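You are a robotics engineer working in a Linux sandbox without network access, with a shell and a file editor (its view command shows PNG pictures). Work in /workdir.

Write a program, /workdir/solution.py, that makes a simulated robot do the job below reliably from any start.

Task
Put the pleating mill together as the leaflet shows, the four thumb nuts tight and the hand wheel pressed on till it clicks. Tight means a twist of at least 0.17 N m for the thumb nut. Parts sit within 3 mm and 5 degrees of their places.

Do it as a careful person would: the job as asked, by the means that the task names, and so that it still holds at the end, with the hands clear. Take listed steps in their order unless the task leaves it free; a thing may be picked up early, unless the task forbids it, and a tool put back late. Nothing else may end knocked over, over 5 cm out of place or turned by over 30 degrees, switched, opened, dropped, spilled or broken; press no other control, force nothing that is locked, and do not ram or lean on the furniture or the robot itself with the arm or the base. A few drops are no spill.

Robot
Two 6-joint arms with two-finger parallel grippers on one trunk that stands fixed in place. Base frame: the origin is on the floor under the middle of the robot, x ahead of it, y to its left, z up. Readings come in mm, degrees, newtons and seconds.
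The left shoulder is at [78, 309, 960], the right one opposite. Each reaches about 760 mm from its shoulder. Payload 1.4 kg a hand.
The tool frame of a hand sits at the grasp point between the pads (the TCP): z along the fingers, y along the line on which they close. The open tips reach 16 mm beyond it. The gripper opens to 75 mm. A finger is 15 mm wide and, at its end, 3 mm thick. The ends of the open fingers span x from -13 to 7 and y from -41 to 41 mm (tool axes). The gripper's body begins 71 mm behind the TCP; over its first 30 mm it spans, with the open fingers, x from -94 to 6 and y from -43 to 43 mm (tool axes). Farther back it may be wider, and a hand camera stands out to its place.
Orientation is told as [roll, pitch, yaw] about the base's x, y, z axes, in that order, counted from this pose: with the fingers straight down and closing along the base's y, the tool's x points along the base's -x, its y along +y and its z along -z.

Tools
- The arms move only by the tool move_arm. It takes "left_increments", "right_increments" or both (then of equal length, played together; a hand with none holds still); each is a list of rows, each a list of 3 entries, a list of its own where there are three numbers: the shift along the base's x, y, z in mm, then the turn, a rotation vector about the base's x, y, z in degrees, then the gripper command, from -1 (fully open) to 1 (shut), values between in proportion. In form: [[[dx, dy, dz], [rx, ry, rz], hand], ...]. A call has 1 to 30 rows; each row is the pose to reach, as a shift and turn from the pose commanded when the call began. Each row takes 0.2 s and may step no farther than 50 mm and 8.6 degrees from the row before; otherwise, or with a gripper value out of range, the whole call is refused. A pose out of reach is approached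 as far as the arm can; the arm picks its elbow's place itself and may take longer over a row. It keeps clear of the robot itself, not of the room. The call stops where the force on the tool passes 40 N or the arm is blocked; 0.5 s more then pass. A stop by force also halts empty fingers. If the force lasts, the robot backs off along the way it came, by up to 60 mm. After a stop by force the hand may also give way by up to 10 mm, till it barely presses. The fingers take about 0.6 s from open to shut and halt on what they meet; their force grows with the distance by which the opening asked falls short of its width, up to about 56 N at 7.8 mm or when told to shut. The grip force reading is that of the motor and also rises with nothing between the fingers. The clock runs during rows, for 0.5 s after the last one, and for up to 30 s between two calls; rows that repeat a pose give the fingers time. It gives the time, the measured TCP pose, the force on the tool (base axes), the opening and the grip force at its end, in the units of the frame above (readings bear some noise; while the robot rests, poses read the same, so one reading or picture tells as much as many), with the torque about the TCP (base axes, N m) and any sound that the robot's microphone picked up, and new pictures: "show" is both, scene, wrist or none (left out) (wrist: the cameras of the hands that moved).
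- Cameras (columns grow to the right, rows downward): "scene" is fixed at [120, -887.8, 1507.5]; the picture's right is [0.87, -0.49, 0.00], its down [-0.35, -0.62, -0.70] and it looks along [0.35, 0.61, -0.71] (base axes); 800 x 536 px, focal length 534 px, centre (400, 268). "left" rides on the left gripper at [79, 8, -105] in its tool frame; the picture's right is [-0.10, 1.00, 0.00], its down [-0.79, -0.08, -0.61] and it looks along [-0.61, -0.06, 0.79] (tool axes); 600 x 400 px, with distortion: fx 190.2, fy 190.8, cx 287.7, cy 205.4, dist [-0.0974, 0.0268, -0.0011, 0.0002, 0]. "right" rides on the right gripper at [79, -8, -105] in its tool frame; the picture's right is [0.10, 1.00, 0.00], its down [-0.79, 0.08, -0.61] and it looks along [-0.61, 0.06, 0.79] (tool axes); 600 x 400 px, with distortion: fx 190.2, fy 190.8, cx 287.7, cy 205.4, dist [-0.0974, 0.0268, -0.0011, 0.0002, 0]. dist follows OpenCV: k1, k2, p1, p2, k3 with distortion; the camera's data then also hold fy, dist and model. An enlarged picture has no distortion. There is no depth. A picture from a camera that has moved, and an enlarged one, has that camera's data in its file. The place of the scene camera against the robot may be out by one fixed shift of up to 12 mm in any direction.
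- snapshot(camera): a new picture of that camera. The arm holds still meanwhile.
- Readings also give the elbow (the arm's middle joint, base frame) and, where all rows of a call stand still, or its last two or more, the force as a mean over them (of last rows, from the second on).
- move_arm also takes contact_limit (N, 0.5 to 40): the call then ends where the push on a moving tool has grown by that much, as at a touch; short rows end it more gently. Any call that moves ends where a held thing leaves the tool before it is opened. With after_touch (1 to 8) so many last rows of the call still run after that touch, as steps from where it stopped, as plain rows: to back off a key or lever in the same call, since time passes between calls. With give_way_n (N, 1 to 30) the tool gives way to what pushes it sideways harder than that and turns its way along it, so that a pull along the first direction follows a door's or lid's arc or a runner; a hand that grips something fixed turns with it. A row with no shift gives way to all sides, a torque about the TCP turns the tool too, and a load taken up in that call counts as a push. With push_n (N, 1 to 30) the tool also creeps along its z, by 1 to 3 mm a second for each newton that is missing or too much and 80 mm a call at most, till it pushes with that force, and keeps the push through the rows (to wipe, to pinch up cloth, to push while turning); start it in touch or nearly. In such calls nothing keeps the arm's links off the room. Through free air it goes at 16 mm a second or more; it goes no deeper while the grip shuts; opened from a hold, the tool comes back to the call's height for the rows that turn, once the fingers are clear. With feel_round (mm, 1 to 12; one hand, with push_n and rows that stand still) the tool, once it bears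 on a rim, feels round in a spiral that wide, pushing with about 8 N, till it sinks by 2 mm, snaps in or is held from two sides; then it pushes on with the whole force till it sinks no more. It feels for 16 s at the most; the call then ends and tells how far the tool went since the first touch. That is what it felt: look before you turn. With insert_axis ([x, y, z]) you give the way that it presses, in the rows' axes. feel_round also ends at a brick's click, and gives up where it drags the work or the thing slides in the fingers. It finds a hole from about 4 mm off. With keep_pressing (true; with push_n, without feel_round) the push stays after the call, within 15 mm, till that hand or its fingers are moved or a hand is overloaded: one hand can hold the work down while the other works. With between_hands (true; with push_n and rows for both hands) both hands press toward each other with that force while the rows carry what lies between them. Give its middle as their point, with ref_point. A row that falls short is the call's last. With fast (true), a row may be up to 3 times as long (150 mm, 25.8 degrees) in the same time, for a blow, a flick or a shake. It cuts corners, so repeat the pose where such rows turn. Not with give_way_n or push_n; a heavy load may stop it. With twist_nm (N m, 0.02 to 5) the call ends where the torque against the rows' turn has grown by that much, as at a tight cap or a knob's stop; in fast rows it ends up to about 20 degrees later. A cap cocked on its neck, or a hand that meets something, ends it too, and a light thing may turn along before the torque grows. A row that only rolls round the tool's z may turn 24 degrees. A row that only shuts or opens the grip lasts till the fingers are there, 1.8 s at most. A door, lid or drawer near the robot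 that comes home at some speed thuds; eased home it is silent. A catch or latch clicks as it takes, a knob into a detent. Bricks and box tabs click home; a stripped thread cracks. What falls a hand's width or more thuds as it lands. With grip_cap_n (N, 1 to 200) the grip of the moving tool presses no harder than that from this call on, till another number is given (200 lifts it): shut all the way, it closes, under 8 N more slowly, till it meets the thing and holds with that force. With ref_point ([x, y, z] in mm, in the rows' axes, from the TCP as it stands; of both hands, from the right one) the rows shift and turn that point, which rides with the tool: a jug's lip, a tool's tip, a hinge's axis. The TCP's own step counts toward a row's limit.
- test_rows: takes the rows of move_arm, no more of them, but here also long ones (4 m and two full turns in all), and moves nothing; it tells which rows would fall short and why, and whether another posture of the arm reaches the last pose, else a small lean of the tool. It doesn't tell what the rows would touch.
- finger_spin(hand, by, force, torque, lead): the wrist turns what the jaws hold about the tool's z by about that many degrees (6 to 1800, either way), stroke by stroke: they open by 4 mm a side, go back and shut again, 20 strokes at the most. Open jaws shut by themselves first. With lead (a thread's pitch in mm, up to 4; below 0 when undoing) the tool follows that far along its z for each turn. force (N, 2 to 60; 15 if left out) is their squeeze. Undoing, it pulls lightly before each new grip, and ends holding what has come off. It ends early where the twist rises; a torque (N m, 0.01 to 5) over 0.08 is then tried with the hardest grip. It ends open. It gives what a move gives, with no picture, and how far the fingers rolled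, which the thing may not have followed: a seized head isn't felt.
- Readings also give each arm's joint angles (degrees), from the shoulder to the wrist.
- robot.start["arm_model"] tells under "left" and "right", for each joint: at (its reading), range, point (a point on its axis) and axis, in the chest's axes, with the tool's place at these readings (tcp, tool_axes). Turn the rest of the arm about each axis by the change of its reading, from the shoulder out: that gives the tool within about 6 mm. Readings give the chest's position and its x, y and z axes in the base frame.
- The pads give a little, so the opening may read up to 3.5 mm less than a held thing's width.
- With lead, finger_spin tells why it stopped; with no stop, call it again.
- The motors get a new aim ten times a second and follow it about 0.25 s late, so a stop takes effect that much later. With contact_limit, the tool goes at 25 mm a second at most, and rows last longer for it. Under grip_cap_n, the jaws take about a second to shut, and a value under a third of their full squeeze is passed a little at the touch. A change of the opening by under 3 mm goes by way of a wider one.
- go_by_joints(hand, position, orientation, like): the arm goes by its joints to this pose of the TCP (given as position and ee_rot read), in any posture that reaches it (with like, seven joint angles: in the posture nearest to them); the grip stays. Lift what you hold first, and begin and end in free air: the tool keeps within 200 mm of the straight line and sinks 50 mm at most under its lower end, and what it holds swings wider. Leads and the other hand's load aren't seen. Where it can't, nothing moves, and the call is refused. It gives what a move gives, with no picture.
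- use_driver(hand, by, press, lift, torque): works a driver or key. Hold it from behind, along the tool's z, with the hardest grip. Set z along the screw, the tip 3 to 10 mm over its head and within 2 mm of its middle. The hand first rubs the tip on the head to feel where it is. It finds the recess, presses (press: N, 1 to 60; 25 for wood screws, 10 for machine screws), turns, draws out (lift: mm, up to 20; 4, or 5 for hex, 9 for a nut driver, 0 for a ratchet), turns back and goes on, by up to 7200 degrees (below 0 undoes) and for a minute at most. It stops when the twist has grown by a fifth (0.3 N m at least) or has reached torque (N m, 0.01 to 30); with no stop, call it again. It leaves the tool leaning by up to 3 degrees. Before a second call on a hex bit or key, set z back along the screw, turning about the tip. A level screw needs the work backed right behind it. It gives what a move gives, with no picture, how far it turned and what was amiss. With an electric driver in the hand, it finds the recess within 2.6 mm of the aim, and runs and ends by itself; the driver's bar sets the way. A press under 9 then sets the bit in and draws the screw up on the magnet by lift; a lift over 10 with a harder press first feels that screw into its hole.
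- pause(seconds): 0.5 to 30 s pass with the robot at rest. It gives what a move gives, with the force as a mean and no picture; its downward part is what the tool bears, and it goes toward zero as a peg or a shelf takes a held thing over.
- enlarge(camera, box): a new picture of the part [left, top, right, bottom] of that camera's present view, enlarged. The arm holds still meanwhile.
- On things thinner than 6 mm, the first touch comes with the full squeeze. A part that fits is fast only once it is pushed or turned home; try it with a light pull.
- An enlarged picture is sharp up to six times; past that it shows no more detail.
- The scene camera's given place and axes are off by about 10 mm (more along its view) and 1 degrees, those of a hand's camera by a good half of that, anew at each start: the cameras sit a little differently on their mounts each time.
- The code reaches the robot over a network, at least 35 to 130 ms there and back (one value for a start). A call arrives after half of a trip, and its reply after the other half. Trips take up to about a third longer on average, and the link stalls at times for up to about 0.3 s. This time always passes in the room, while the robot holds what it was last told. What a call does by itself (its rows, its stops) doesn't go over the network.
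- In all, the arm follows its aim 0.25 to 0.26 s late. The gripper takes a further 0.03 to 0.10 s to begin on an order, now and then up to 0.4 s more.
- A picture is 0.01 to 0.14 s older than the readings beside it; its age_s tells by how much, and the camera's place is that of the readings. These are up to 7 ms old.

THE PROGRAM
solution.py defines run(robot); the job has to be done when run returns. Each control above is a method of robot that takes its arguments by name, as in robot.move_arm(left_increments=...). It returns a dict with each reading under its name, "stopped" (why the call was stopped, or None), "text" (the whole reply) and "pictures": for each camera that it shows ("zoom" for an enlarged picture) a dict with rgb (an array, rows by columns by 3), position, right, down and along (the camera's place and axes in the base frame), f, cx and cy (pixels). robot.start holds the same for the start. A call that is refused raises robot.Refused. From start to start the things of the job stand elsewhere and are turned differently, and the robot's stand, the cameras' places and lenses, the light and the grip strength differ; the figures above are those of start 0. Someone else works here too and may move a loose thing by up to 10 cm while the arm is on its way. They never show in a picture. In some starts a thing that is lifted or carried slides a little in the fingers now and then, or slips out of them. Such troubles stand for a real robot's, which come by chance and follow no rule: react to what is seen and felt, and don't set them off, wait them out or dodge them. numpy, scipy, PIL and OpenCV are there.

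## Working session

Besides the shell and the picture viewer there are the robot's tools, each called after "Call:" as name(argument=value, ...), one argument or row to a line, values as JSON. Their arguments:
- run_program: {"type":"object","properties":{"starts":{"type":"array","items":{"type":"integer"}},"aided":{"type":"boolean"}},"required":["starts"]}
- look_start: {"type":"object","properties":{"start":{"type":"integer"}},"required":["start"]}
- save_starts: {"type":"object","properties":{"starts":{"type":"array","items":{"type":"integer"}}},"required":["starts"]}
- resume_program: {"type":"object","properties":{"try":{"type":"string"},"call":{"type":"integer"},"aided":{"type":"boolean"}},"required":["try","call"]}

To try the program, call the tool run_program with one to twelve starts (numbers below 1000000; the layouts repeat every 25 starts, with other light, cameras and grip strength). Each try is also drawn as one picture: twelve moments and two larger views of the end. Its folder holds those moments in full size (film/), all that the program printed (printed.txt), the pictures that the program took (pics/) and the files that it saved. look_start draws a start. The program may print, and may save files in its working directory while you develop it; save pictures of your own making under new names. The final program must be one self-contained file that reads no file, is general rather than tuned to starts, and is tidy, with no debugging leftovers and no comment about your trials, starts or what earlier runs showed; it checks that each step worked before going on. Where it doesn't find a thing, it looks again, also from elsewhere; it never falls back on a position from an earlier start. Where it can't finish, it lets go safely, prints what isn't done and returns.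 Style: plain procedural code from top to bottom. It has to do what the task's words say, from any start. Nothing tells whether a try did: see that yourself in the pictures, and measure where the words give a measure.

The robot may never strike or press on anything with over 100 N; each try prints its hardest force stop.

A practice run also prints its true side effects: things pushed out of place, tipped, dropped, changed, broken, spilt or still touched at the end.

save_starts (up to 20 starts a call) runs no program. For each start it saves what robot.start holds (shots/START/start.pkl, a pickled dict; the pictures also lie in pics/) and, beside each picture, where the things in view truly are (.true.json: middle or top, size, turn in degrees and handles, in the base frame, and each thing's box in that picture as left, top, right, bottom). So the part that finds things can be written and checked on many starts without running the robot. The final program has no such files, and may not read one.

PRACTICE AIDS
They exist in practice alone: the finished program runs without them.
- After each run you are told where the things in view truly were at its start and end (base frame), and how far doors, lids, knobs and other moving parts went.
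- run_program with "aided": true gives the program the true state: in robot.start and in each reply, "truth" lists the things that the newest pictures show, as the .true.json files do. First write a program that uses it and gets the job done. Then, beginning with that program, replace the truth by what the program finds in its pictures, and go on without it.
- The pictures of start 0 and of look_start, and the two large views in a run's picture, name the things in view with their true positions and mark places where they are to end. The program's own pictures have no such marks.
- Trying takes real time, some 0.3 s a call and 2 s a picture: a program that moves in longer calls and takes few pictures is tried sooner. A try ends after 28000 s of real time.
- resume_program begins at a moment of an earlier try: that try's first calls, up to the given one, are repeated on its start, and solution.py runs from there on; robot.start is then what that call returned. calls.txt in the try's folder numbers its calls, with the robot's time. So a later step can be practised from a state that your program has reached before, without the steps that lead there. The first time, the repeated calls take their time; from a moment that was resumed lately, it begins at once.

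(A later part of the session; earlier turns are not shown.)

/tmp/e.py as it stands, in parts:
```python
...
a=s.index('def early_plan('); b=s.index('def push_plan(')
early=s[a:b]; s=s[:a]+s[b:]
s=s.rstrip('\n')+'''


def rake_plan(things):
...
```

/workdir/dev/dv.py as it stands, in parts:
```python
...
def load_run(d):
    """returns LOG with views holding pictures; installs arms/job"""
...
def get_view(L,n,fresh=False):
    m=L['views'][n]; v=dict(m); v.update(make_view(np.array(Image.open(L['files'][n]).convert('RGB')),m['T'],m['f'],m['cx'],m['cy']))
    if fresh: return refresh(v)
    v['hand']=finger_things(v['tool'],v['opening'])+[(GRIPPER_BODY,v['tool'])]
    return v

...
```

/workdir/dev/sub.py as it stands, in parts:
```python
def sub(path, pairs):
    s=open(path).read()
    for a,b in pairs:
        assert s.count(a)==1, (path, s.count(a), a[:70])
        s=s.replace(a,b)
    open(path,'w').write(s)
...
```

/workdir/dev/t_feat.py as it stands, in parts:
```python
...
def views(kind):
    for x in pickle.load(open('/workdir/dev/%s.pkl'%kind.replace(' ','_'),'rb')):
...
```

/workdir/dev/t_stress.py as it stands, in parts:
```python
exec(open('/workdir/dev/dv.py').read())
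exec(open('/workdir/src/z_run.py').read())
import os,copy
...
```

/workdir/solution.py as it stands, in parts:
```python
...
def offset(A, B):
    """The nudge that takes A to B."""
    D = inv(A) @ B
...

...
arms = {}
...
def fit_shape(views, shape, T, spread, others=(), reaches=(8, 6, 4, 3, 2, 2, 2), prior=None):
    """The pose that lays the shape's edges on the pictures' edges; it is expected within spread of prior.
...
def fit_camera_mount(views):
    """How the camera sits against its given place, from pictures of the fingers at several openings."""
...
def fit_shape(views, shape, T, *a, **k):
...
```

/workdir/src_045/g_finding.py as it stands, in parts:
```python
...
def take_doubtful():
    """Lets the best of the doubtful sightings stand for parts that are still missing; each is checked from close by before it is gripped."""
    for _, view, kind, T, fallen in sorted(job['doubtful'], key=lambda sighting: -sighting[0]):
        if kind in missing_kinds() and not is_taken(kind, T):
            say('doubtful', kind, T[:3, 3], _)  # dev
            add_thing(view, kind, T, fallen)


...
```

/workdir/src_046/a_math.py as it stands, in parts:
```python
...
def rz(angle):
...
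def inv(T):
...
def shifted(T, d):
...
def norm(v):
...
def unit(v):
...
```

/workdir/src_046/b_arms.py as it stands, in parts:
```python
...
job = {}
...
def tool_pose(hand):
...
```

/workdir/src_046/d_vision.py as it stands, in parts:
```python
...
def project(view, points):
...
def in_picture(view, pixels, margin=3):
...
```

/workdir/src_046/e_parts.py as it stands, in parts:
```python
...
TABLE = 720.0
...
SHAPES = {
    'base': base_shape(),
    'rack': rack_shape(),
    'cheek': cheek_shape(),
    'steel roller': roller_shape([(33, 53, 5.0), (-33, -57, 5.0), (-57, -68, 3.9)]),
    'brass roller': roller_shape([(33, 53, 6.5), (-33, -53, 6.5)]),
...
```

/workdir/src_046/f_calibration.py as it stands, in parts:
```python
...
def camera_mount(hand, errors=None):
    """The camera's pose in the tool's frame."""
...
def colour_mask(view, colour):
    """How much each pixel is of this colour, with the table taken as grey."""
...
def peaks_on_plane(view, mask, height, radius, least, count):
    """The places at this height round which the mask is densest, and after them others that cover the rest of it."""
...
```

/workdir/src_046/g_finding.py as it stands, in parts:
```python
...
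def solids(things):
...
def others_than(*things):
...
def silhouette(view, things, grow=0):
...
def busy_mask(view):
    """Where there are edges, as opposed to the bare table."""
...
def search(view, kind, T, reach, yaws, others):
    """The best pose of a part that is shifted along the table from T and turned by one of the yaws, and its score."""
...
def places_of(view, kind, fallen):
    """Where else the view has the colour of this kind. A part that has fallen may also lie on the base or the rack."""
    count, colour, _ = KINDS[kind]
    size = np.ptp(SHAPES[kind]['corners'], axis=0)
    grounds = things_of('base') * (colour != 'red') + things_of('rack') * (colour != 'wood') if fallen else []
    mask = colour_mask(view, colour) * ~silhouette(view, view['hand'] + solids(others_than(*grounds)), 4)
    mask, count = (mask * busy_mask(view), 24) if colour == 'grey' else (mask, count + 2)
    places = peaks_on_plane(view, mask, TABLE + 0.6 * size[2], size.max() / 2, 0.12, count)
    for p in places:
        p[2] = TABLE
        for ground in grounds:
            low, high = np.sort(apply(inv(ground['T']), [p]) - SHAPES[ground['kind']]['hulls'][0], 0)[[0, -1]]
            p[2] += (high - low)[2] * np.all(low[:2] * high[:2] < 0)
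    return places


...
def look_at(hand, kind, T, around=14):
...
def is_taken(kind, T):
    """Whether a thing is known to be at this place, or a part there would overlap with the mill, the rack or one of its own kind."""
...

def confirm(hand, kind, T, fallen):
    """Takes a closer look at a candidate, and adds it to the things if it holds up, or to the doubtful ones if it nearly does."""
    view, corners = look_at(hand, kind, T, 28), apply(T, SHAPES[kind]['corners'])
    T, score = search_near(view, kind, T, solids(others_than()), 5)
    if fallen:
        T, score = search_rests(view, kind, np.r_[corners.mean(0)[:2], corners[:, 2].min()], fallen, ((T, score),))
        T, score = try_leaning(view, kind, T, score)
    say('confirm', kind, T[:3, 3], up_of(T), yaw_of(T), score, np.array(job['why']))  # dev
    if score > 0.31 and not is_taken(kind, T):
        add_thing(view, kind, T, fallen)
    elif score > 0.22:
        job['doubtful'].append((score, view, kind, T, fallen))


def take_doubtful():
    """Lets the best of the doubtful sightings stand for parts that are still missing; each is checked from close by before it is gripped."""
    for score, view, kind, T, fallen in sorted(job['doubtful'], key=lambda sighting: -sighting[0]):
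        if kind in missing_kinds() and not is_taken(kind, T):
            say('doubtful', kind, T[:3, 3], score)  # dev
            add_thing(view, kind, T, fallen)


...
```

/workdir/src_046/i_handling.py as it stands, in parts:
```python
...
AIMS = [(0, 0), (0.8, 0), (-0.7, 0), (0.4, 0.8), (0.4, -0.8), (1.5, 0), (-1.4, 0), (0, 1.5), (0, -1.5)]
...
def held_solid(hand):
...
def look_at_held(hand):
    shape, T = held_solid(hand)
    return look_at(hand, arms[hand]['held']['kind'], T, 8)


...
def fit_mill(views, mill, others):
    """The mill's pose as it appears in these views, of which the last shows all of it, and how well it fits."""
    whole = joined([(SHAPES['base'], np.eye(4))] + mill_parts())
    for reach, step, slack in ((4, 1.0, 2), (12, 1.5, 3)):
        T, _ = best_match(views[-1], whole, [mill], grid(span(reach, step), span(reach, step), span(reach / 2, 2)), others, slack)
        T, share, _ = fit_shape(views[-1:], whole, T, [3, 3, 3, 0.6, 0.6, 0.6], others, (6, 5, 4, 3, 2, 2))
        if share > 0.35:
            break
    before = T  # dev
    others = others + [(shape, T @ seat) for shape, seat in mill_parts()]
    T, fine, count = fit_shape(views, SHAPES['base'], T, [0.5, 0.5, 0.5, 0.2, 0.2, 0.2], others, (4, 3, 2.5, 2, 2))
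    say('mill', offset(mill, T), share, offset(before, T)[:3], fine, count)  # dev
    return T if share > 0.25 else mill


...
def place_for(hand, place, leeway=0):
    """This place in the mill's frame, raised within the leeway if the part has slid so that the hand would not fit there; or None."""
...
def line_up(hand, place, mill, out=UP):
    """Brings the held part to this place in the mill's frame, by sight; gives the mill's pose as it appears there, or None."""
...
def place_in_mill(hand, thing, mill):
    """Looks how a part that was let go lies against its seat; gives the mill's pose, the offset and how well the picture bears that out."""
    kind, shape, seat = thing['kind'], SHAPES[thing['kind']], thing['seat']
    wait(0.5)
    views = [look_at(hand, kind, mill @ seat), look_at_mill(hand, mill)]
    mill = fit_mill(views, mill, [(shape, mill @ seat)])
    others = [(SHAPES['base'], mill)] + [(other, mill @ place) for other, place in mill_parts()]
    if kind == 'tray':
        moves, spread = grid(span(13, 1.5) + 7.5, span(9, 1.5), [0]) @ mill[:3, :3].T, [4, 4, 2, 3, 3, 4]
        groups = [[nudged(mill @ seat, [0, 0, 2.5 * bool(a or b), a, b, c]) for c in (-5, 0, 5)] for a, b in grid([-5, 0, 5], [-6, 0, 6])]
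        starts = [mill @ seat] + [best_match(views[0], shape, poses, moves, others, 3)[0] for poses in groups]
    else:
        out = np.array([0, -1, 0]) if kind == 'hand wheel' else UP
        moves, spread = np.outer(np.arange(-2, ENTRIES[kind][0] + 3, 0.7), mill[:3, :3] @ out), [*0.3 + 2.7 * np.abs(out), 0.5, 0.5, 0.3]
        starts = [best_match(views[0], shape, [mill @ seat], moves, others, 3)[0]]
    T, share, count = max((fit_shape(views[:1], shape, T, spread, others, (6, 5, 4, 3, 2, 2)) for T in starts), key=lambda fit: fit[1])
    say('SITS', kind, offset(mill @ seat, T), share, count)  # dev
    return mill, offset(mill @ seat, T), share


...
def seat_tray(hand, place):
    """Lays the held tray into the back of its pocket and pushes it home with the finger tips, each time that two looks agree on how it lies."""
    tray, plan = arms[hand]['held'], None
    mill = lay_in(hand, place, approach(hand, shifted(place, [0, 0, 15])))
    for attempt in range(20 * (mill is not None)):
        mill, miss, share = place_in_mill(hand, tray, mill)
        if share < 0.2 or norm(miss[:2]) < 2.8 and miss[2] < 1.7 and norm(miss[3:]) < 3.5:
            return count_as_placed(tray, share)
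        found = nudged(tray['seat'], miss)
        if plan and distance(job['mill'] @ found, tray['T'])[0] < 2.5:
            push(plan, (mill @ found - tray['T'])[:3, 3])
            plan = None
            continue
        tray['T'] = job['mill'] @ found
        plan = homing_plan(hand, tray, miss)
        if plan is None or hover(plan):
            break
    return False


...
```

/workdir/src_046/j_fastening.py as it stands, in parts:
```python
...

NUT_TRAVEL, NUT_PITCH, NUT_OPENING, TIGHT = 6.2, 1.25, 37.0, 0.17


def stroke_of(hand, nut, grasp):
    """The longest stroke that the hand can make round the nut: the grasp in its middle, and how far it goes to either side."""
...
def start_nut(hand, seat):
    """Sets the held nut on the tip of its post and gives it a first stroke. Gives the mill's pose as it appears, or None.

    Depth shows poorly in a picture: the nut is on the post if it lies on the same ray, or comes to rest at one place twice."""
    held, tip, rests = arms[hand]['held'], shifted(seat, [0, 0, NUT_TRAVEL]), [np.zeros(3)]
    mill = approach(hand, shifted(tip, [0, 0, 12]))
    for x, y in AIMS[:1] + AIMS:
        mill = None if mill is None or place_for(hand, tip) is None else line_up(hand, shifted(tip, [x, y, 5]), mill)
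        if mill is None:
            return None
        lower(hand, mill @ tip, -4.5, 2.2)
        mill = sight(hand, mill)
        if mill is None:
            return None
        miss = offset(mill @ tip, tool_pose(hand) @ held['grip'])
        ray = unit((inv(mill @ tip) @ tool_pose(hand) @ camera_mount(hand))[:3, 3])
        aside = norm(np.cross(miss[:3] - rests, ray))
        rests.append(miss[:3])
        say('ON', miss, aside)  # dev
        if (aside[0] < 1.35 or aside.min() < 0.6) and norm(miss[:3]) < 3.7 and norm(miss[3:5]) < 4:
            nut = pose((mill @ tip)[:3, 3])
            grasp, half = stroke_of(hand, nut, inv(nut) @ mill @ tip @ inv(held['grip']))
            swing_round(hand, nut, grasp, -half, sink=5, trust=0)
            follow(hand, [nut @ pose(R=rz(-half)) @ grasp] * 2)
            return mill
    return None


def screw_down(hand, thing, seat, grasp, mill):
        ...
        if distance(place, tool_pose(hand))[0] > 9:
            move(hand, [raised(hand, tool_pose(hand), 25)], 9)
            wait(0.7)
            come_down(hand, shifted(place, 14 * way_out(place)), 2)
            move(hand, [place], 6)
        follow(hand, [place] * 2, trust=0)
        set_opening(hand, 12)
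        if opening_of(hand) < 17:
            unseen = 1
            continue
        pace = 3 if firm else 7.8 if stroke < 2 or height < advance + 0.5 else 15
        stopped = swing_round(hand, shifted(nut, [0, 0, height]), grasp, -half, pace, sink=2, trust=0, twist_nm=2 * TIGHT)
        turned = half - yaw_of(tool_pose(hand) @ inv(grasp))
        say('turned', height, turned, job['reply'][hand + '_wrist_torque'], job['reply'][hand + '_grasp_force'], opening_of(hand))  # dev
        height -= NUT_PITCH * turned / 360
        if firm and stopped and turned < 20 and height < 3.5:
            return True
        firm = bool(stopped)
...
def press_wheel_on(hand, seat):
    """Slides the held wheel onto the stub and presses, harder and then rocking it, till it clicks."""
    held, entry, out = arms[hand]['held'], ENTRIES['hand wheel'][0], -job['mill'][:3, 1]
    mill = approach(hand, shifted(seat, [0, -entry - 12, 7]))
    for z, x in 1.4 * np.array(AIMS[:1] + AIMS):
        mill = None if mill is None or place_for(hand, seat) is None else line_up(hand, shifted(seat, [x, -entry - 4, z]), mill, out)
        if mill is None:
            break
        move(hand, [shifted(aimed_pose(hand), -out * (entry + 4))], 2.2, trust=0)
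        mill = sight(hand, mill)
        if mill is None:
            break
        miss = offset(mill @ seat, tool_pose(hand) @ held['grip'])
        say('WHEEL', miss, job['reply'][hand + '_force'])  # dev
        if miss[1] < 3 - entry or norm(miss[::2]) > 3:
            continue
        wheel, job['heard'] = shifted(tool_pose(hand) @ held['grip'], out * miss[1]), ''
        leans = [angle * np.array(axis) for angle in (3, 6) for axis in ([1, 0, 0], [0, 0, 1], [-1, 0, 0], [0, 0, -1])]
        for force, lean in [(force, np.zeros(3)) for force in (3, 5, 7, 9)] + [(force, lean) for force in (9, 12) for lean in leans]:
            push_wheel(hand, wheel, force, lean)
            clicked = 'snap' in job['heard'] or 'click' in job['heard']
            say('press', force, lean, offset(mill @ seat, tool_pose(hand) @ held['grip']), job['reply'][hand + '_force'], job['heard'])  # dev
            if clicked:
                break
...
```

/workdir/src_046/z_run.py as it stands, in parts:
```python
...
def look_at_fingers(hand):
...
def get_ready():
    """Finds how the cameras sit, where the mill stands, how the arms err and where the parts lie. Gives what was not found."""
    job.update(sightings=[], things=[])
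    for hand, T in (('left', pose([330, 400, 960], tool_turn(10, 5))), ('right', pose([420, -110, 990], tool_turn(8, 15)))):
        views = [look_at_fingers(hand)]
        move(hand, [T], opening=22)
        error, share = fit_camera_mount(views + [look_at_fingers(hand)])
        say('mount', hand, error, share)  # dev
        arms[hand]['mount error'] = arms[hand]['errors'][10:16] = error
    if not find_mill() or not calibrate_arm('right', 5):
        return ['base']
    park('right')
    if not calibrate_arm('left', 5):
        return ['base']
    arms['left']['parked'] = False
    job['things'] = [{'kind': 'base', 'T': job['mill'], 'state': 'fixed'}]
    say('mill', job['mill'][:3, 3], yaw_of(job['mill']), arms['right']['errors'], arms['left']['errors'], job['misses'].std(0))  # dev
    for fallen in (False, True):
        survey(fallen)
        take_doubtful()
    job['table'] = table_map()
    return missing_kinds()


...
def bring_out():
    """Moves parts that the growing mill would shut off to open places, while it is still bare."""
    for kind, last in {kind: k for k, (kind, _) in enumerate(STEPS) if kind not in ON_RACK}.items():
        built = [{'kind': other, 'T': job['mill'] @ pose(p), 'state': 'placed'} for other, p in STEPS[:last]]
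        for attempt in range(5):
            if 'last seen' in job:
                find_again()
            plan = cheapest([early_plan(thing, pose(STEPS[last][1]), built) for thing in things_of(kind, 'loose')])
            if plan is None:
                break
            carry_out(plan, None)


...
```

View /workdir/pics/m.png

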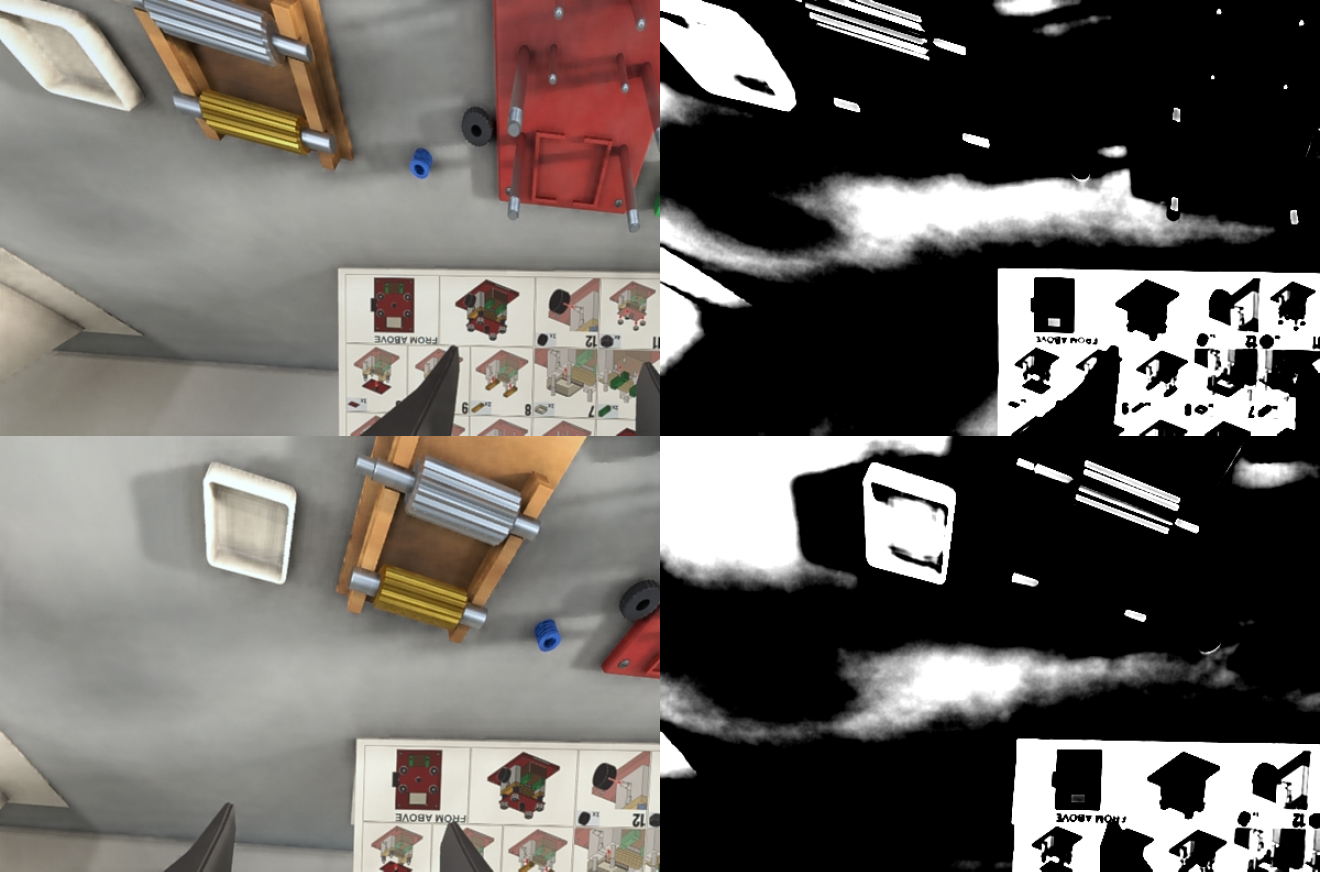

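```bash
cd /workdir; grep -n "def colour_mask" -A26 src/*.py | cut -d- -f3- | cut -c1-170
```

```text
src/f_calibration.py:53:def colour_mask(view, colour):
    """How much each pixel is of this colour, with the table taken as grey."""
    if 'hsv' not in view:
        rgb = cv2.GaussianBlur(view['rgb'].astype(np.float32), (0, 0), 0.8) + 2
        few = rgb[::6, ::6].reshape(-1, 3)
        plain = few[(np.ptp(few, axis=1) < 0.27 * few.max(1)) & (few.max(1) > 75)]
        view['hsv'] = cv2.cvtColor(rgb / np.float32(np.median(plain, 0) if len(plain) > 50 else 150), cv2.COLOR_RGB2HSV)
    hue, saturation, value = view['hsv'].transpose(2, 0, 1)
    if colour in HUES:
        middle, spread, least = HUES[colour]
        return np.clip(1.5 - np.abs(wrap(hue - middle)) / spread, 0, 1) * np.clip((saturation - least) / 0.12 + 0.5, 0, 1)
    low, high = GREYS[colour]
    level = np.clip(np.minimum(value - low, high - value) / 0.1 + 0.5, 0, 1)
    return level * np.clip(((0.33 if colour == 'black' else 0.2) - saturation) / 0.1 + 0.5, 0, 1)


HUES = {'red': (357, 13, 0.35), 'wood': (25, 11, 0.28), 'gold': (42, 13, 0.38), 'green': (140, 28, 0.3), 'blue': (220, 22, 0.4)}
GREYS = {'black': (-1, 0.56), 'grey': (0.45, 9), 'white': (1.1, 9)}


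def mask_view(view, mask):
    """The view with a mask in place of its picture."""
    plain = make_view(np.dstack([mask * 255] * 3).astype(np.uint8), view['T'], view['f'], view['cx'], view['cy'])
    return dict(plain, hand=view['hand'])


def peaks_on_plane(view, mask, height, radius, least, count):
```

```bash
cd /workdir; cat > /tmp/t.py <<'EOF'
exec(open('/workdir/dev/dv.py').read())
def say(*a): pass
size=np.ptp(SHAPES['tray']['corners'],axis=0)
for d in sorted(glob.glob('runs/046_*')):
    L=load_run(d); t=[l for l in open(d+'/say.txt') if 'PLAN tray' in l]
    truth=[th for m in L['views'] for th in m['things'] if th['kind']=='tray' and th['state']=='loose']
    P=np.array([511,-505,720.]) if '344' in d else truth[0]['T'][:3,3]
    out=[]
    for n,m in enumerate(L['views'][:64]):
        if 340<m['f']<352 and m['things'] and len(out)<3:
            v=get_view(L,n); job['things']=[th for th in v['things'] if th['kind']!='tray']
            if in_picture(v,project(v,np.array([P+[0,0,11]])),30).all():
                mask=colour_mask(v,'white')*~silhouette(v,v['hand']+solids(others_than()),4); r=[]
                for mk in (mask,mask*busy_mask(v)):
                    pl=peaks_on_plane(v,mk,TABLE+0.6*size[2],size.max()/2,0.12,40)
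                    k=np.flatnonzero(norm(pl[:,:2]-P[:2])<19); r.append(int(k[0]) if len(k) else None)
                out.append(tuple(r))
    print(d,P[:2].round(),out,flush=True)
EOF
time python /tmp/t.py
```

```text
runs/046_start340 [ 511. -372.] [(4, 2), (3, 3), (0, 0)]
runs/046_start341 [ 542. -382.] [(3, 2), (0, 0), (2, 0)]
runs/046_start342 [ 654. -125.] [(3, 0), (1, 0), (1, 0)]
runs/046_start343 [ 485. -368.] [(1, 2), (1, 0), (20, 0)]
runs/046_start344 [ 511. -505.] [(5, 5), (4, 1), (3, 0)]
runs/046_start345 [ 568. -469.] [(0, 0), (0, 0)]
runs/046_start346 [ 481. -481.] [(3, 4), (0, 0)]
runs/046_start347 [ 740. -352.] [(4, 0), (3, 1), (3, 0)]
runs/046_start348 [ 575. -580.] [(2, 3), (0, 0)]
runs/046_start349 [ 583. -538.] [(3, 1), (0, 0)]
runs/046_start352 [ 599. -592.] [(5, 2), (None, None)]
runs/046_start355 [ 545. -549.] [(5, 4), (1, 0)]
real	0m17.559s
user	0m22.543s
sys	0m0.513s
```

```bash
cd /workdir; cat > /tmp/e1.py <<'EOF'
exec(open('dev/sub.py').read())
sub('src/j_fastening.py', [
('''NUT_TRAVEL, NUT_PITCH, NUT_OPENING, TIGHT = 6.2, 1.25, 37.0, 0.17
''','''NUT_TRAVEL, NUT_PITCH, NUT_OPENING, TIGHT = 6.2, 1.25, 37.0, 0.17
NUT_AIMS = [(0, 0), (0, 0), (1.3, 0), (2.3, 0), (0.7, 0.9), (0.7, -0.9), (-1.2, 0), (0, 0), (1.6, 0), (3.2, 0)]  # toward the camera, and across
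WHEEL_AIMS = [(0, 1.1), (0, 2.1), (0, 0.2), (1.1, 1.5), (-1.1, 1.5), (0, 3.1), (0, 1.5), (0, -0.9), (2.1, 1.1), (-2.1, 1.1)]  # back, and up
'''),
('''    Depth shows poorly in a picture: the nut is on the post if it lies on the same ray, or comes to rest at one place twice."""''',
 '''    Depth shows poorly in a picture: the nut is on the post if it has sunk and lies on the same ray, or comes to rest near that ray twice."""'''),
('''    for x, y in AIMS[:1] + AIMS:
        mill = None if mill is None or place_for(hand, tip) is None else line_up(hand, shifted(tip, [x, y, 5]), mill)
''','''    ray = unit((inv(held['grip']) @ camera_mount(hand))[:3, 3])
    for attempt, aim in enumerate(NUT_AIMS):
        above = shifted(tip, rz(np.degrees(np.arctan2(ray[1], ray[0]))) @ [*aim, 5])
        mill = None if mill is None or place_for(hand, tip) is None else line_up(hand, above, mill)
'''),
('''        ray = unit((inv(mill @ tip) @ tool_pose(hand) @ camera_mount(hand))[:3, 3])
''',''),
('''        if (aside[0] < 1.35 or aside.min() < 0.6) and norm(miss[:3]) < 3.7 and norm(miss[3:5]) < 4:
''','''        if aside[0] < (1.9 if aside.min() < 0.6 else 1.35) and miss[2] < 1.6 + 0.2 * attempt and norm(miss[:3]) < 4 and norm(miss[3:5]) < 4:
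'''),
('''            unseen = 1
''','''            unseen = max(unseen, 1)
'''),
('''    for z, x in 1.4 * np.array(AIMS[:1] + AIMS):
''','''    for x, z in WHEEL_AIMS:
'''),
('''        if miss[1] < 3 - entry or norm(miss[::2]) > 3:
''','''        if miss[1] < 0.8 - entry or norm(miss[::2] - [0, 0.8])[..., 0:1].max() > 3:
'''.replace("norm(miss[::2] - [0, 0.8])[..., 0:1].max() > 3", "norm(miss[::2]) > 3")),
])
sub('src/g_finding.py', [
('''    mask, count = (mask * busy_mask(view), 24) if colour == 'grey' else (mask, count + 2)
''','''    mask, count = (mask * busy_mask(view), 12 * count) if colour in ('grey', 'white') else (mask, count + 2)
'''),
('''def confirm(hand, kind, T, fallen):
    """Takes a closer look at a candidate, and adds it to the things if it holds up, or to the doubtful ones if it nearly does."""
''','''def confirm(hand, kind, T, first, fallen):
    """Takes a closer look at a candidate with this first score. Adds it to the things if it holds up, or to the doubtful ones if it nearly does."""
'''),
('''    if score > 0.31 and not is_taken(kind, T):
''','''    if score > (0.25 if first > 0.5 else 0.31) and not is_taken(kind, T):
'''),
('''confirm(hand, kind, T, fallen)


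def survey''','''confirm(hand, kind, T, score, fallen)


def survey'''),
])
EOF
python /tmp/e1.py; grep -n "def offset" -A5 src/a_math.py; grep -n "def camera_mount" -A4 src/*.py; grep -n "steel roller': (1" src/*.py
python - <<'EOF'
import glob,re
# how the lowered confirm limit would have acted
for d in sorted(glob.glob('/workdir/runs/04[2-6]_*/say.txt')):
    last=None
    for l in open(d):
        if ' candidate ' in l: last=float(l.split()[-1])
        if ' confirm ' in l:
            s=float(l.rsplit('[',1)[0].split()[-1])
            if last>0.5 and 0.25<s<=0.31: print(d.split('/')[-2],last,l.strip()[:110])
EOF
```

```text
55:def offset(A, B):
56-    """The nudge that takes A to B."""
57-    D = inv(A) @ B
58-    return np.r_[D[:3, 3], turn_of(D)]
59-
60-
src/f_calibration.py:3:def camera_mount(hand, errors=None):
src/f_calibration.py-4-    """The camera's pose in the tool's frame."""
src/f_calibration.py-5-    return nudged(np.eye(4), (arms[hand]['errors'] if errors is None else errors)[10:16]) @ arms[hand]['mount']
src/f_calibration.py-6-
src/f_calibration.py-7-
src/g_finding.py:14:    'steel roller': (1, 'grey', 360),
044_start300 0.56 75 c47 v19 confirm pressure bar [ 572.02 -384.14  720.32] (0, 0, 1) 68.71 0.28 [0.46 1.   0.61]
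046_start344 0.7 105 c77 v43 confirm thumb nut [430.76 -27.57 720.09] (0, 0, 1) 0.00 0.31 [0.39 1.   0.8 ]
046_start344 0.55 1349 c679 v269 confirm tray [ 510.11 -505.99  719.81] (0, 0, 1) 171.95 0.30 [0.37 1.   0.9 ]
```

```bash
cd /workdir; cat > /tmp/e1.py <<'EOF'
exec(open('dev/sub.py').read())
sub('src/g_finding.py', [
('''12 * count) if colour in''','''24 if colour == 'grey' else 12) if colour in'''),
('''def confirm(hand, kind, T, first, fallen):
    """Takes a closer look at a candidate with this first score. Adds it to the things if it holds up, or to the doubtful ones if it nearly does."""
''','''def confirm(hand, kind, T, fallen):
    """Takes a closer look at a candidate, and adds it to the things if it holds up, or to the doubtful ones if it nearly does."""
'''),
('''    if score > (0.25 if first > 0.5 else 0.31) and not is_taken(kind, T):
''','''    if score > 0.31 and not is_taken(kind, T):
'''),
('''confirm(hand, kind, T, score, fallen)''','''confirm(hand, kind, T, fallen)'''),
])
EOF
python /tmp/e1.py; diff -r src_046 src; python build.py final; python - <<'EOF'
import ast,re,collections
src=open('/workdir/solution.py').read(); t=ast.parse(src)
names=collections.Counter(n.id for n in ast.walk(t) if isinstance(n,ast.Name) and isinstance(n.ctx,ast.Load))
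top=[n.name for n in t.body if isinstance(n,ast.FunctionDef)]+[x.id for n in t.body if isinstance(n,ast.Assign) for tg in n.targets for x in ast.walk(tg) if isinstance(x,ast.Name)]
print('unused top:',[n for n in top if not names[n]])
import builtins
imported={a.asname or a.name for n in t.body if isinstance(n,(ast.Import,ast.ImportFrom)) for a in n.names}
print('unused imports',[i for i in imported if not names[i]])
for f in t.body:
    if isinstance(f,ast.FunctionDef):
        st={n.id for n in ast.walk(f) if isinstance(n,ast.Name) and isinstance(n.ctx,ast.Store)}|{a.arg for n in ast.walk(f) if isinstance(n,ast.arguments) for a in n.args+[x for x in (n.vararg,n.kwarg) if x]}
        ld={n.id for n in ast.walk(f) if isinstance(n,ast.Name) and isinstance(n.ctx,ast.Load)}
        u=st-ld-{'_'}; un=ld-st-set(top)-imported-set(dir(builtins))
        if u or un: print(f.name,'unused',u,'UNDEFINED' if un else '',un or '')
print(max(len(l) for l in src.splitlines()), [l for l in src.splitlines() if re.search(r'\bsay\(|mark\(|# dev|why|start \d|trial|run \d',l)])
EOF
```

```text
diff -r src_046/g_finding.py src/g_finding.py
148c148
<     mask, count = (mask * busy_mask(view), 24) if colour == 'grey' else (mask, count + 2)
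---
>     mask, count = (mask * busy_mask(view), 24 if colour == 'grey' else 12) if colour in ('grey', 'white') else (mask, count + 2)
diff -r src_046/j_fastening.py src/j_fastening.py
4a5,6
> NUT_AIMS = [(0, 0), (0, 0), (1.3, 0), (2.3, 0), (0.7, 0.9), (0.7, -0.9), (-1.2, 0), (0, 0), (1.6, 0), (3.2, 0)]  # toward the camera, and across
> WHEEL_AIMS = [(0, 1.1), (0, 2.1), (0, 0.2), (1.1, 1.5), (-1.1, 1.5), (0, 3.1), (0, 1.5), (0, -0.9), (2.1, 1.1), (-2.1, 1.1)]  # back, and up
27c29
<     Depth shows poorly in a picture: the nut is on the post if it lies on the same ray, or comes to rest at one place twice."""
---
>     Depth shows poorly in a picture: the nut is on the post if it has sunk and lies on the same ray, or comes to rest near that ray twice."""
30,31c32,35
<     for x, y in AIMS[:1] + AIMS:
<         mill = None if mill is None or place_for(hand, tip) is None else line_up(hand, shifted(tip, [x, y, 5]), mill)
---
>     ray = unit((inv(held['grip']) @ camera_mount(hand))[:3, 3])
>     for attempt, aim in enumerate(NUT_AIMS):
>         above = shifted(tip, rz(np.degrees(np.arctan2(ray[1], ray[0]))) @ [*aim, 5])
>         mill = None if mill is None or place_for(hand, tip) is None else line_up(hand, above, mill)
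39d42
<         ray = unit((inv(mill @ tip) @ tool_pose(hand) @ camera_mount(hand))[:3, 3])
43c46
<         if (aside[0] < 1.35 or aside.min() < 0.6) and norm(miss[:3]) < 3.7 and norm(miss[3:5]) < 4:
---
>         if aside[0] < (1.9 if aside.min() < 0.6 else 1.35) and miss[2] < 1.6 + 0.2 * attempt and norm(miss[:3]) < 4 and norm(miss[3:5]) < 4:
83c86
<             unseen = 1
---
>             unseen = max(unseen, 1)
123c126
<     for z, x in 1.4 * np.array(AIMS[:1] + AIMS):
---
>     for x, z in WHEEL_AIMS:
133c136
<         if miss[1] < 3 - entry or norm(miss[::2]) > 3:
---
>         if miss[1] < 0.8 - entry or norm(miss[::2]) > 3:
2461 lines
unused top: ['run']
unused imports []
calibrate unused set() UNDEFINED {'misses'}
take_doubtful unused {'score'}  
look_at_held unused {'shape'}  
fit_mill unused {'count', 'fine'}  
place_in_mill unused {'count'}  
seat_tray unused {'attempt'}  
get_ready unused {'share'}  
bring_out unused {'attempt'}  
run unused set() UNDEFINED {'refusal'}
156 []
```

```bash
cd /workdir; sed -n 1,305p solution.py
```

```text
import numpy as np
import cv2
from scipy.optimize import least_squares
from scipy.spatial import ConvexHull
from scipy.spatial.transform import Rotation


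# ---------------------------------------------------------------- poses (4 x 4, mm and degrees)

def turn(vector):
    return cv2.Rodrigues(np.radians(np.asarray(vector, float)))[0]


def turn_of(R):
    return np.degrees(Rotation.from_matrix(R[:3, :3]).as_rotvec())


def rx(angle):
    return turn([angle, 0, 0])


def ry(angle):
    return turn([0, angle, 0])


def rz(angle):
    return turn([0, 0, angle])


def pose(p=(0, 0, 0), R=None):
    T = np.eye(4)
    T[:3, 3] = p
    if R is not None:
        T[:3, :3] = R
    return T


def inv(T):
    return pose(-T[:3, :3].T @ T[:3, 3], T[:3, :3].T)


def apply(T, points):
    return np.asarray(points, float) @ T[:3, :3].T + T[:3, 3]


def shifted(T, d):
    return pose(T[:3, 3] + d, T[:3, :3])


def nudged(T, x):
    """T shifted by x[:3] and turned by x[3:], both in its own axes."""
    return T @ pose(x[:3], turn(x[3:]))


def offset(A, B):
    """The nudge that takes A to B."""
    D = inv(A) @ B
    return np.r_[D[:3, 3], turn_of(D)]


def norm(v):
    return np.linalg.norm(v, axis=-1)


def unit(v):
    return v / np.maximum(norm(v), 1e-9)[..., None]


def wrap(angle, period=360):
    return (angle + period / 2) % period - period / 2


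def yaw_of(T):
    return np.degrees(np.arctan2(T[1, 0] - T[0, 1], T[0, 0] + T[1, 1]))


def lean_of(T):
    return np.degrees(np.arccos(np.clip(T[2, 2], -1, 1)))


def box_corners(low, high):
    return np.array([[x, y, z] for x in (low[0], high[0]) for y in (low[1], high[1]) for z in (low[2], high[2])], float)


# ---------------------------------------------------------------- the arms
# The readings come from the motors. The true pose differs from them by joint offsets, a sag under gravity
# and a shift, which are found from pictures; all poses below are true ones unless they are called read.
# An arm's errors are 6 offsets, 4 sags, 6 for its camera's mount and the tool's 3 in the home posture.

HANDS = ('right', 'left')
SIDE = {'left': 1, 'right': -1}
LIMITS = np.array([[-148, 173], [-88, 118], [2, 175], [-88, 88], [2, 178], [-118, 118]], float)
DOWN = np.diag([-1.0, 1.0, -1.0])
WRIST_TO_TCP = np.array([44, 0, 166.3])
UPPER_ARM, FOREARM, FOREARM_BEND = 264.0, np.hypot(245, 60), np.degrees(np.arctan2(60, 245))
FRICTION_LAG = np.array([0.11, 0.27, 0.12, 0.17, 0.1, 0.1])
STIFFNESS = np.array([80, 80, 80, 10, 10, 10.0])
NO_LOAD = (np.zeros(3), np.zeros(3))
FULL_OPENING = 75.0
HOME = np.array([0, 8, 95, 77, 90, 0.0])

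job = {}
arms = {}


def tool_turn(yaw, tilt, lean=0.0):
    """Fingers down, then tilted forward about the line on which they close, leaned along it, and yawed."""
    return rz(yaw) @ rx(lean) @ ry(-tilt) @ DOWN


def arm_axis(hand):
    return np.array([60.0, 300.0 * SIDE[hand], 960.0])


def bearing(hand, p):
    d = np.asarray(p)[:2] - arm_axis(hand)[:2]
    return np.degrees(np.arctan2(d[1], d[0]))


def chain(hand, q):
    """The tool's pose at these joint angles, and the moments of the arm's weight about joints 2 to 5."""
    s, first = SIDE[hand], rz(-SIDE[hand] * q[0])
    shoulder = arm_axis(hand) + 20 * first[:, 0]
    elbow = shoulder + first @ ry(q[1]) @ [0, 0, UPPER_ARM]
    knuckle = elbow + first @ ry(q[1] + q[2] - 90) @ [245, 0, 60]
    link = first @ ry(q[1] + q[2] + q[3] - 180)
    wrist = knuckle - 74 * link[:, 2]
    R = link @ rx(s * (q[4] - 90)) @ rz(s * q[5]) @ DOWN
    points, masses = np.array([shoulder, elbow, knuckle, wrist, wrist + 60 * R[:, 2]]), np.array([0, 1.15, 0.7, 0.5, 0.8])
    levers = [masses[k + 1:] @ (points[k + 1:] - points[k]) for k in range(4)]
    axes = [first[:, 1]] * 3 + [s * link[:, 0]]
    moments = [(lever[0] * axis[1] - lever[1] * axis[0]) / 100 for lever, axis in zip(levers, axes)]
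    return pose(wrist + R @ WRIST_TO_TCP, R), np.array([0] + moments + [0])


def joints_for(hand, T):
    """The joint angles for one pose or a stack of them, and by how much the arm could stretch farther."""
    s, R = SIDE[hand], T[..., :3, :3]
    wrist = T[..., :3, 3] - R @ WRIST_TO_TCP - arm_axis(hand)
    yaw = np.arctan2(wrist[..., 1], wrist[..., 0])
    c, n, M = np.cos(yaw)[..., None], np.sin(yaw)[..., None], R @ DOWN
    ahead, aside, up = c * M[..., 0, :] + n * M[..., 1, :], c * M[..., 1, :] - n * M[..., 0, :], M[..., 2, :]
    pitch = np.arctan2(ahead[..., 2], up[..., 2])
    out, high = norm(wrist[..., :2]) - 20 + 74 * np.sin(pitch), wrist[..., 2] + 74 * np.cos(pitch)
    stretch = np.hypot(out, high)
    fold = np.arccos(np.clip((stretch ** 2 - UPPER_ARM ** 2 - FOREARM ** 2) / (2 * UPPER_ARM * FOREARM), -1, 1))
    rise = np.arctan2(out, high) - np.arctan2(FOREARM * np.sin(fold), UPPER_ARM + FOREARM * np.cos(fold))
    angles = [-s * yaw, rise, fold, pitch - rise - fold, -s * np.arcsin(np.clip(aside[..., 2], -1, 1)),
              s * np.arctan2(aside[..., 0], aside[..., 1])]
    q = np.degrees(np.stack(angles, -1)) + [0, 0, FOREARM_BEND, 180 - FOREARM_BEND, 90, 0]
    return q, UPPER_ARM + FOREARM - stretch


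def bent(hand, q, errors):
    return q + errors[:6] + np.r_[0, errors[6:10], 0] * chain(hand, q)[1]


def shift_of(hand, errors):
    return errors[16:] + chain(hand, HOME)[0][:3, 3] - chain(hand, bent(hand, HOME, errors))[0][:3, 3]


def true_pose(hand, q):
    """Where the tool is when the motors read q."""
    return shifted(chain(hand, bent(hand, q, arms[hand]['errors']))[0], arms[hand]['shift'])


def motor_joints(hand, T):
    errors = arms[hand]['errors']
    q = joints_for(hand, shifted(T, -arms[hand]['shift']))[0]
    guess = 2 * q - bent(hand, q, errors)
    return guess + q - bent(hand, guess, errors)


def room_to_move(hand, T):
    """At least 0 where the arm reaches the pose or poses T with something to spare, in mm and degrees."""
    room = np.inf
    for shift, offsets in ((np.zeros(3), 0), (arms[hand]['shift'], arms[hand]['errors'][:6])):
        q, slack = joints_for(hand, T - pose(shift) + np.eye(4))
        spare = np.minimum(q - offsets - LIMITS[:, 0], LIMITS[:, 1] - q + offsets).min(-1)
        room = np.minimum(room, np.minimum(2 * (spare - 4), slack - 4))
    return room


def read_pose(hand, reply):
    turned = Rotation.from_euler('xyz', reply[hand + '_ee_rot'], degrees=True).as_matrix()
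    return pose(reply[hand + '_position'], turned @ DOWN)


def picture_pose(picture):
    u, _, v = np.linalg.svd(np.c_[picture['right'], picture['down'], picture['along']])
    return pose(picture['position'], u @ v)


def note(reply):
    """Keeps the newest readings."""
    job['reply'], job['heard'] = reply, job.get('heard', '') + str(reply.get('heard') or '')
    for hand in HANDS:
        arms[hand]['read'] = joints_for(hand, read_pose(hand, reply))[0]
    return reply.get('stopped') or ('out of reach' if 'out of reach' in reply.get('text', '') else None)


def tool_pose(hand):
    return true_pose(hand, arms[hand]['read'])


def opening_of(hand):
    return job['reply'][hand + '_grip_width']


def start_arms(robot):
    for hand in HANDS:
        lens = robot.start['pictures'][hand]
        arms[hand] = {'errors': np.zeros(19), 'shift': np.zeros(3), 'lag': np.zeros(6), 'told': None, 'opening': FULL_OPENING,
                      'load': NO_LOAD, 'held': None, 'lens': lens, 'mount': inv(read_pose(hand, robot.start)) @ picture_pose(lens)}
    job['robot'] = robot
    note(robot.start)


def between(A, B, share):
    """A pose on the way from A to B; the wrist goes straight, which keeps it within reach."""
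    R = turn(turn_of(B[:3, :3] @ A[:3, :3].T) * share) @ A[:3, :3]
    a, b = apply(A, -WRIST_TO_TCP), apply(B, -WRIST_TO_TCP)
    return pose(a + (b - a) * share + R @ WRIST_TO_TCP, R)


def distance(A, B):
    return norm(A[:3, 3] - B[:3, 3]), norm(turn_of(A[:3, :3] @ B[:3, :3].T))


def eased(count, ramp):
    """Shares of a way, row by row, that start and end softly so that the arm does not swing."""
    return np.cumsum(np.convolve(np.ones(count), np.ones(ramp))) / (count * ramp)


def straight(A, B, step=42.0, swing=7.0):
    """Rows from A to B."""
    length, angle = distance(A, B)
    count, pace = int(max(length / step, angle / swing)) + 1, max(length, 4 * angle)
    ramp = 5 if pace / count > 15 and pace > 50 else 3 if pace / count > 6 else 1
    return [between(A, B, share) for share in eased(count, ramp)]


def grip_value(opening):
    return float(np.clip(1 - 2 * opening / FULL_OPENING, -1, 1))


def aim_for(hand, q):
    """What the arm has to be told so that it comes to the joint angles q despite friction and its load.

    The load is a force in the base's axes and the point in the tool's frame on which it acts."""
    force, point = arms[hand]['load']
    if force.any():
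        here, *there = [apply(chain(hand, q + change)[0], point) for change in np.eye(7, 6, -1) * np.degrees(0.001)]
        q = q - np.degrees((there - here) @ force / STIFFNESS)
    return chain(hand, q + FRICTION_LAG * arms[hand]['lag'])[0]


def follow(hand, path, opening=None, trust=1.0, load=None, **options):
    """Takes the tool through the poses, one in each row; gives the reason if it was stopped.

    The next move counts from where the arm has come to rest (trust 1), from what it was told (trust 0, if
    something may hold it up) or from in between."""
    arm = arms[hand]
    joints = arm['read'] if arm['told'] is None else arm['told']
    aims, openings = [aim_for(hand, joints)], [None]
    arm.update(told=None, load=load or arm['load'])
    for T, width in zip(path, np.broadcast_to(arm['opening'] if opening is None else opening, len(path))):
        q = motor_joints(hand, T)
        arm['lag'], joints = np.clip(arm['lag'] + (q - joints) / 0.04, -1, 1), q
        last, aim = aims[-1], aim_for(hand, q)
        count = int(np.max(np.divide(distance(last, aim), [48, 8.3])) / (3 if options.get('fast') else 1)) + 1
        aims += [between(last, aim, (k + 1) / count) for k in range(count)]
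        openings += [width] * count
    for first in range(0, len(aims) - 1, 30):
        start, rows = aims[first], []
        for T, arm['opening'] in zip(aims[first + 1:first + 31], openings[first + 1:]):
            rows.append([(T[:3, 3] - start[:3, 3]).tolist(), turn_of(T[:3, :3] @ start[:3, :3].T).tolist(), grip_value(arm['opening'])])
        stopped = note(job['robot'].move_arm(**{hand + '_increments': rows}, show='none', **options))
        if stopped:
            return stopped
    arm['told'] = joints + trust * (arm['read'] - joints) if trust < 1 else None
    return None


def aimed_pose(hand):
    return tool_pose(hand) if arms[hand]['told'] is None else true_pose(hand, arms[hand]['told'])


def move(hand, poses, step=42.0, swing=7.0, **options):
    """Goes straight from pose to pose."""
    poses = [aimed_pose(hand)] + list(poses)
    return follow(hand, [T for A, B in zip(poses[:-1], poses[1:]) for T in straight(A, B, step, swing)], **options)


def set_opening(hand, opening, **options):
    arms[hand]['opening'] = opening
    rows = [[[0, 0, 0], [0, 0, 0], grip_value(opening)]]
    return note(job['robot'].move_arm(**{hand + '_increments': rows}, show='none', **options))


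def wait(seconds):
    note(job['robot'].pause(seconds=seconds))


# ---------------------------------------------------------------- shapes
```

```bash
cd /workdir; cat > /tmp/e1.py <<'EOF'
exec(open('dev/sub.py').read())
sub('src/g_finding.py', [
('''    for score, view, kind, T, fallen in sorted(job['doubtful']''','''    for _, view, kind, T, fallen in sorted(job['doubtful']'''),
('''say('doubtful', kind, T[:3, 3], score)''','''say('doubtful', kind, T[:3, 3], _)'''),
])
sub('src/i_handling.py', [
('''    shape, T = held_solid(hand)
    return look_at(hand, arms[hand]['held']['kind'], T, 8)''','''    return look_at(hand, arms[hand]['held']['kind'], held_solid(hand)[1], 8)'''),
('''    T, fine, count = fit_shape(views, SHAPES['base'], T, [0.5, 0.5, 0.5, 0.2, 0.2, 0.2], others, (4, 3, 2.5, 2, 2))
''','''    T = fit_shape(views, SHAPES['base'], T, [0.5, 0.5, 0.5, 0.2, 0.2, 0.2], others, (4, 3, 2.5, 2, 2))[0]
'''),
(''', offset(before, T)[:3], fine, count)''',''', offset(before, T)[:3])'''),
('''    T, share, count = max((fit_shape(views[:1]''','''    T, share, _ = max((fit_shape(views[:1]'''),
('''offset(mill @ seat, T), share, count)''','''offset(mill @ seat, T), share)'''),
('''    for attempt in range(20 * (mill is not None)):''','''    for _ in range(20 * (mill is not None)):'''),
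])
sub('src/z_run.py', [
('''        error, share = fit_camera_mount(views + [look_at_fingers(hand)])
        say('mount', hand, error, share)  # dev
        arms[hand]['mount error'] = arms[hand]['errors'][10:16] = error
''','''        arms[hand]['mount error'] = arms[hand]['errors'][10:16] = fit_camera_mount(views + [look_at_fingers(hand)])[0]
'''),
('''        for attempt in range(5):
            if 'last seen' in job:''','''        for _ in range(5):
            if 'last seen' in job:'''),
])
EOF
python /tmp/e1.py; python build.py final; sed -n 305,760p solution.py | grep -n '#\|"""' | cut -c1-170
```

```text
2459 lines
1:# ---------------------------------------------------------------- shapes
2:# A shape has edge samples (point, tangent, radius: a radius other than 0 stands for the outline of a
3:# cylinder round that point) and convex solids, which hide edges and which the hand must keep clear of.
65:    """One shape made of several, given as (shape, pose)."""
75:# ---------------------------------------------------------------- fitting shapes to pictures
76:# A view is a picture without distortion: rgb, tone (what edges are sought in), T (camera pose), f, cx, cy.
99:    """Which points a solid of things, a list of (shape, pose), hides from the eye."""
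120:    """The edge samples in space as this view sees them, their pixels and the picture's normals there."""
143:    """Edge strength across each sample, in steps of half a pixel."""
152:    """How far along its normal the likeliest edge lies from each sample, and how sure that is."""
164:    """Pixels along the normal for each mm and degree by which the pose T is nudged."""
172:    """The pose that lays the shape's edges on the pictures' edges; it is expected within spread of prior.
174:    Gives the pose, the share of the visible samples that lie on an edge, and their number."""
203:    """The share of the shape's outline that lies on edges. Samples that crowd together count as one,
204:    and the outline has to be there in both of its main directions."""
216:    """For each pixel, how surely an edge of each of 8 directions passes there."""
228:    """How well the shape's edges match if T is shifted by each of moves (base axes)."""
254:# ---------------------------------------------------------------- the parts and the hand
255:# The mill's frame lies on the base plate amid the four posts: x toward the tray, y to the left, z up.
256:# A part's frame lies in the middle of its underside (a roller's or the wheel's on its axis), turned as in the mill.
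389:    """The edges of both fingers that the hand's camera sees well, in the tool's frame."""
400:    """One finger with its pad at y = 0; each cut gives z, the back edge's x, its inner and outer y, and the ridge's y."""
413:    """The gripper's body, the wrist and the camera on its stalk."""
446:# ---------------------------------------------------------------- pictures
449:    """The camera's pose in the tool's frame."""
454:    """Places a view by the present calibration."""
```

```bash
cd /workdir; sed -n '/^def fit_camera_mount/,/^# ---------------------------------------------------------------- finding/p' solution.py | grep -n "return\|job\[" | cut -c1-170; sed -n '/^def start_nut/,/^def screw_down/p' solution.py
```

```text
11:    return offset(T, np.eye(4)), share
30:    return best, score
34:    return list(peaks_on_plane(view, colour_mask(view, 'red'), BASE_TOP, 60, 0.3, 3))
39:    hands = [hand for hand in HANDS if any(sighting[0] == hand for sighting in job['sightings'])]
41:    place = [*job['mill'][:2, 3], yaw_of(job['mill'])]
49:                     for by, q, seen in job['sightings'] if by == hand]
50:        return np.r_[np.ravel(rows), (x - prior) / spread]
54:    job['mill'] = pose([result.x[0], result.x[1], BASE_TOP], rz(result.x[2]))
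60:    job['sightings'].append((view['by'], view['joints'], inv(view['T']) @ T))
71:    return poses[(room_to_move(hand, poses) > 22) & (poses[:, 2, 3] > BASE_TOP + POST_TOP + 60)]
78:        poses = viewpoints(hand, job['mill'][:3, 3], (285, 340))
87:        view = look(hand, apply(job['mill'], SHAPES['base']['corners']), 6 if good > 1 else 22)
88:        T, share = find_base(view, [job['mill'][:3, 3]] + red_places(view), yaw_of(job['mill']) + span(9, 3))
92:    return good >= 3
def start_nut(hand, seat):
    """Sets the held nut on the tip of its post and gives it a first stroke. Gives the mill's pose as it appears, or None.

    Depth shows poorly in a picture: the nut is on the post if it has sunk and lies on the same ray, or comes to rest near that ray twice."""
    held, tip, rests = arms[hand]['held'], shifted(seat, [0, 0, NUT_TRAVEL]), [np.zeros(3)]
    mill = approach(hand, shifted(tip, [0, 0, 12]))
    ray = unit((inv(held['grip']) @ camera_mount(hand))[:3, 3])
    for attempt, aim in enumerate(NUT_AIMS):
        above = shifted(tip, rz(np.degrees(np.arctan2(ray[1], ray[0]))) @ [*aim, 5])
        mill = None if mill is None or place_for(hand, tip) is None else line_up(hand, above, mill)
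        if mill is None:
            return None
        lower(hand, mill @ tip, -4.5, 2.2)
        mill = sight(hand, mill)
        if mill is None:
            return None
        miss = offset(mill @ tip, tool_pose(hand) @ held['grip'])
        aside = norm(np.cross(miss[:3] - rests, ray))
        rests.append(miss[:3])
        if aside[0] < (1.9 if aside.min() < 0.6 else 1.35) and miss[2] < 1.6 + 0.2 * attempt and norm(miss[:3]) < 4 and norm(miss[3:5]) < 4:
            nut = pose((mill @ tip)[:3, 3])
            grasp, half = stroke_of(hand, nut, inv(nut) @ mill @ tip @ inv(held['grip']))
            swing_round(hand, nut, grasp, -half, sink=5, trust=0)
            follow(hand, [nut @ pose(R=rz(-half)) @ grasp] * 2)
            return mill
    return None


def screw_down(hand, thing, seat, grasp, mill):
```

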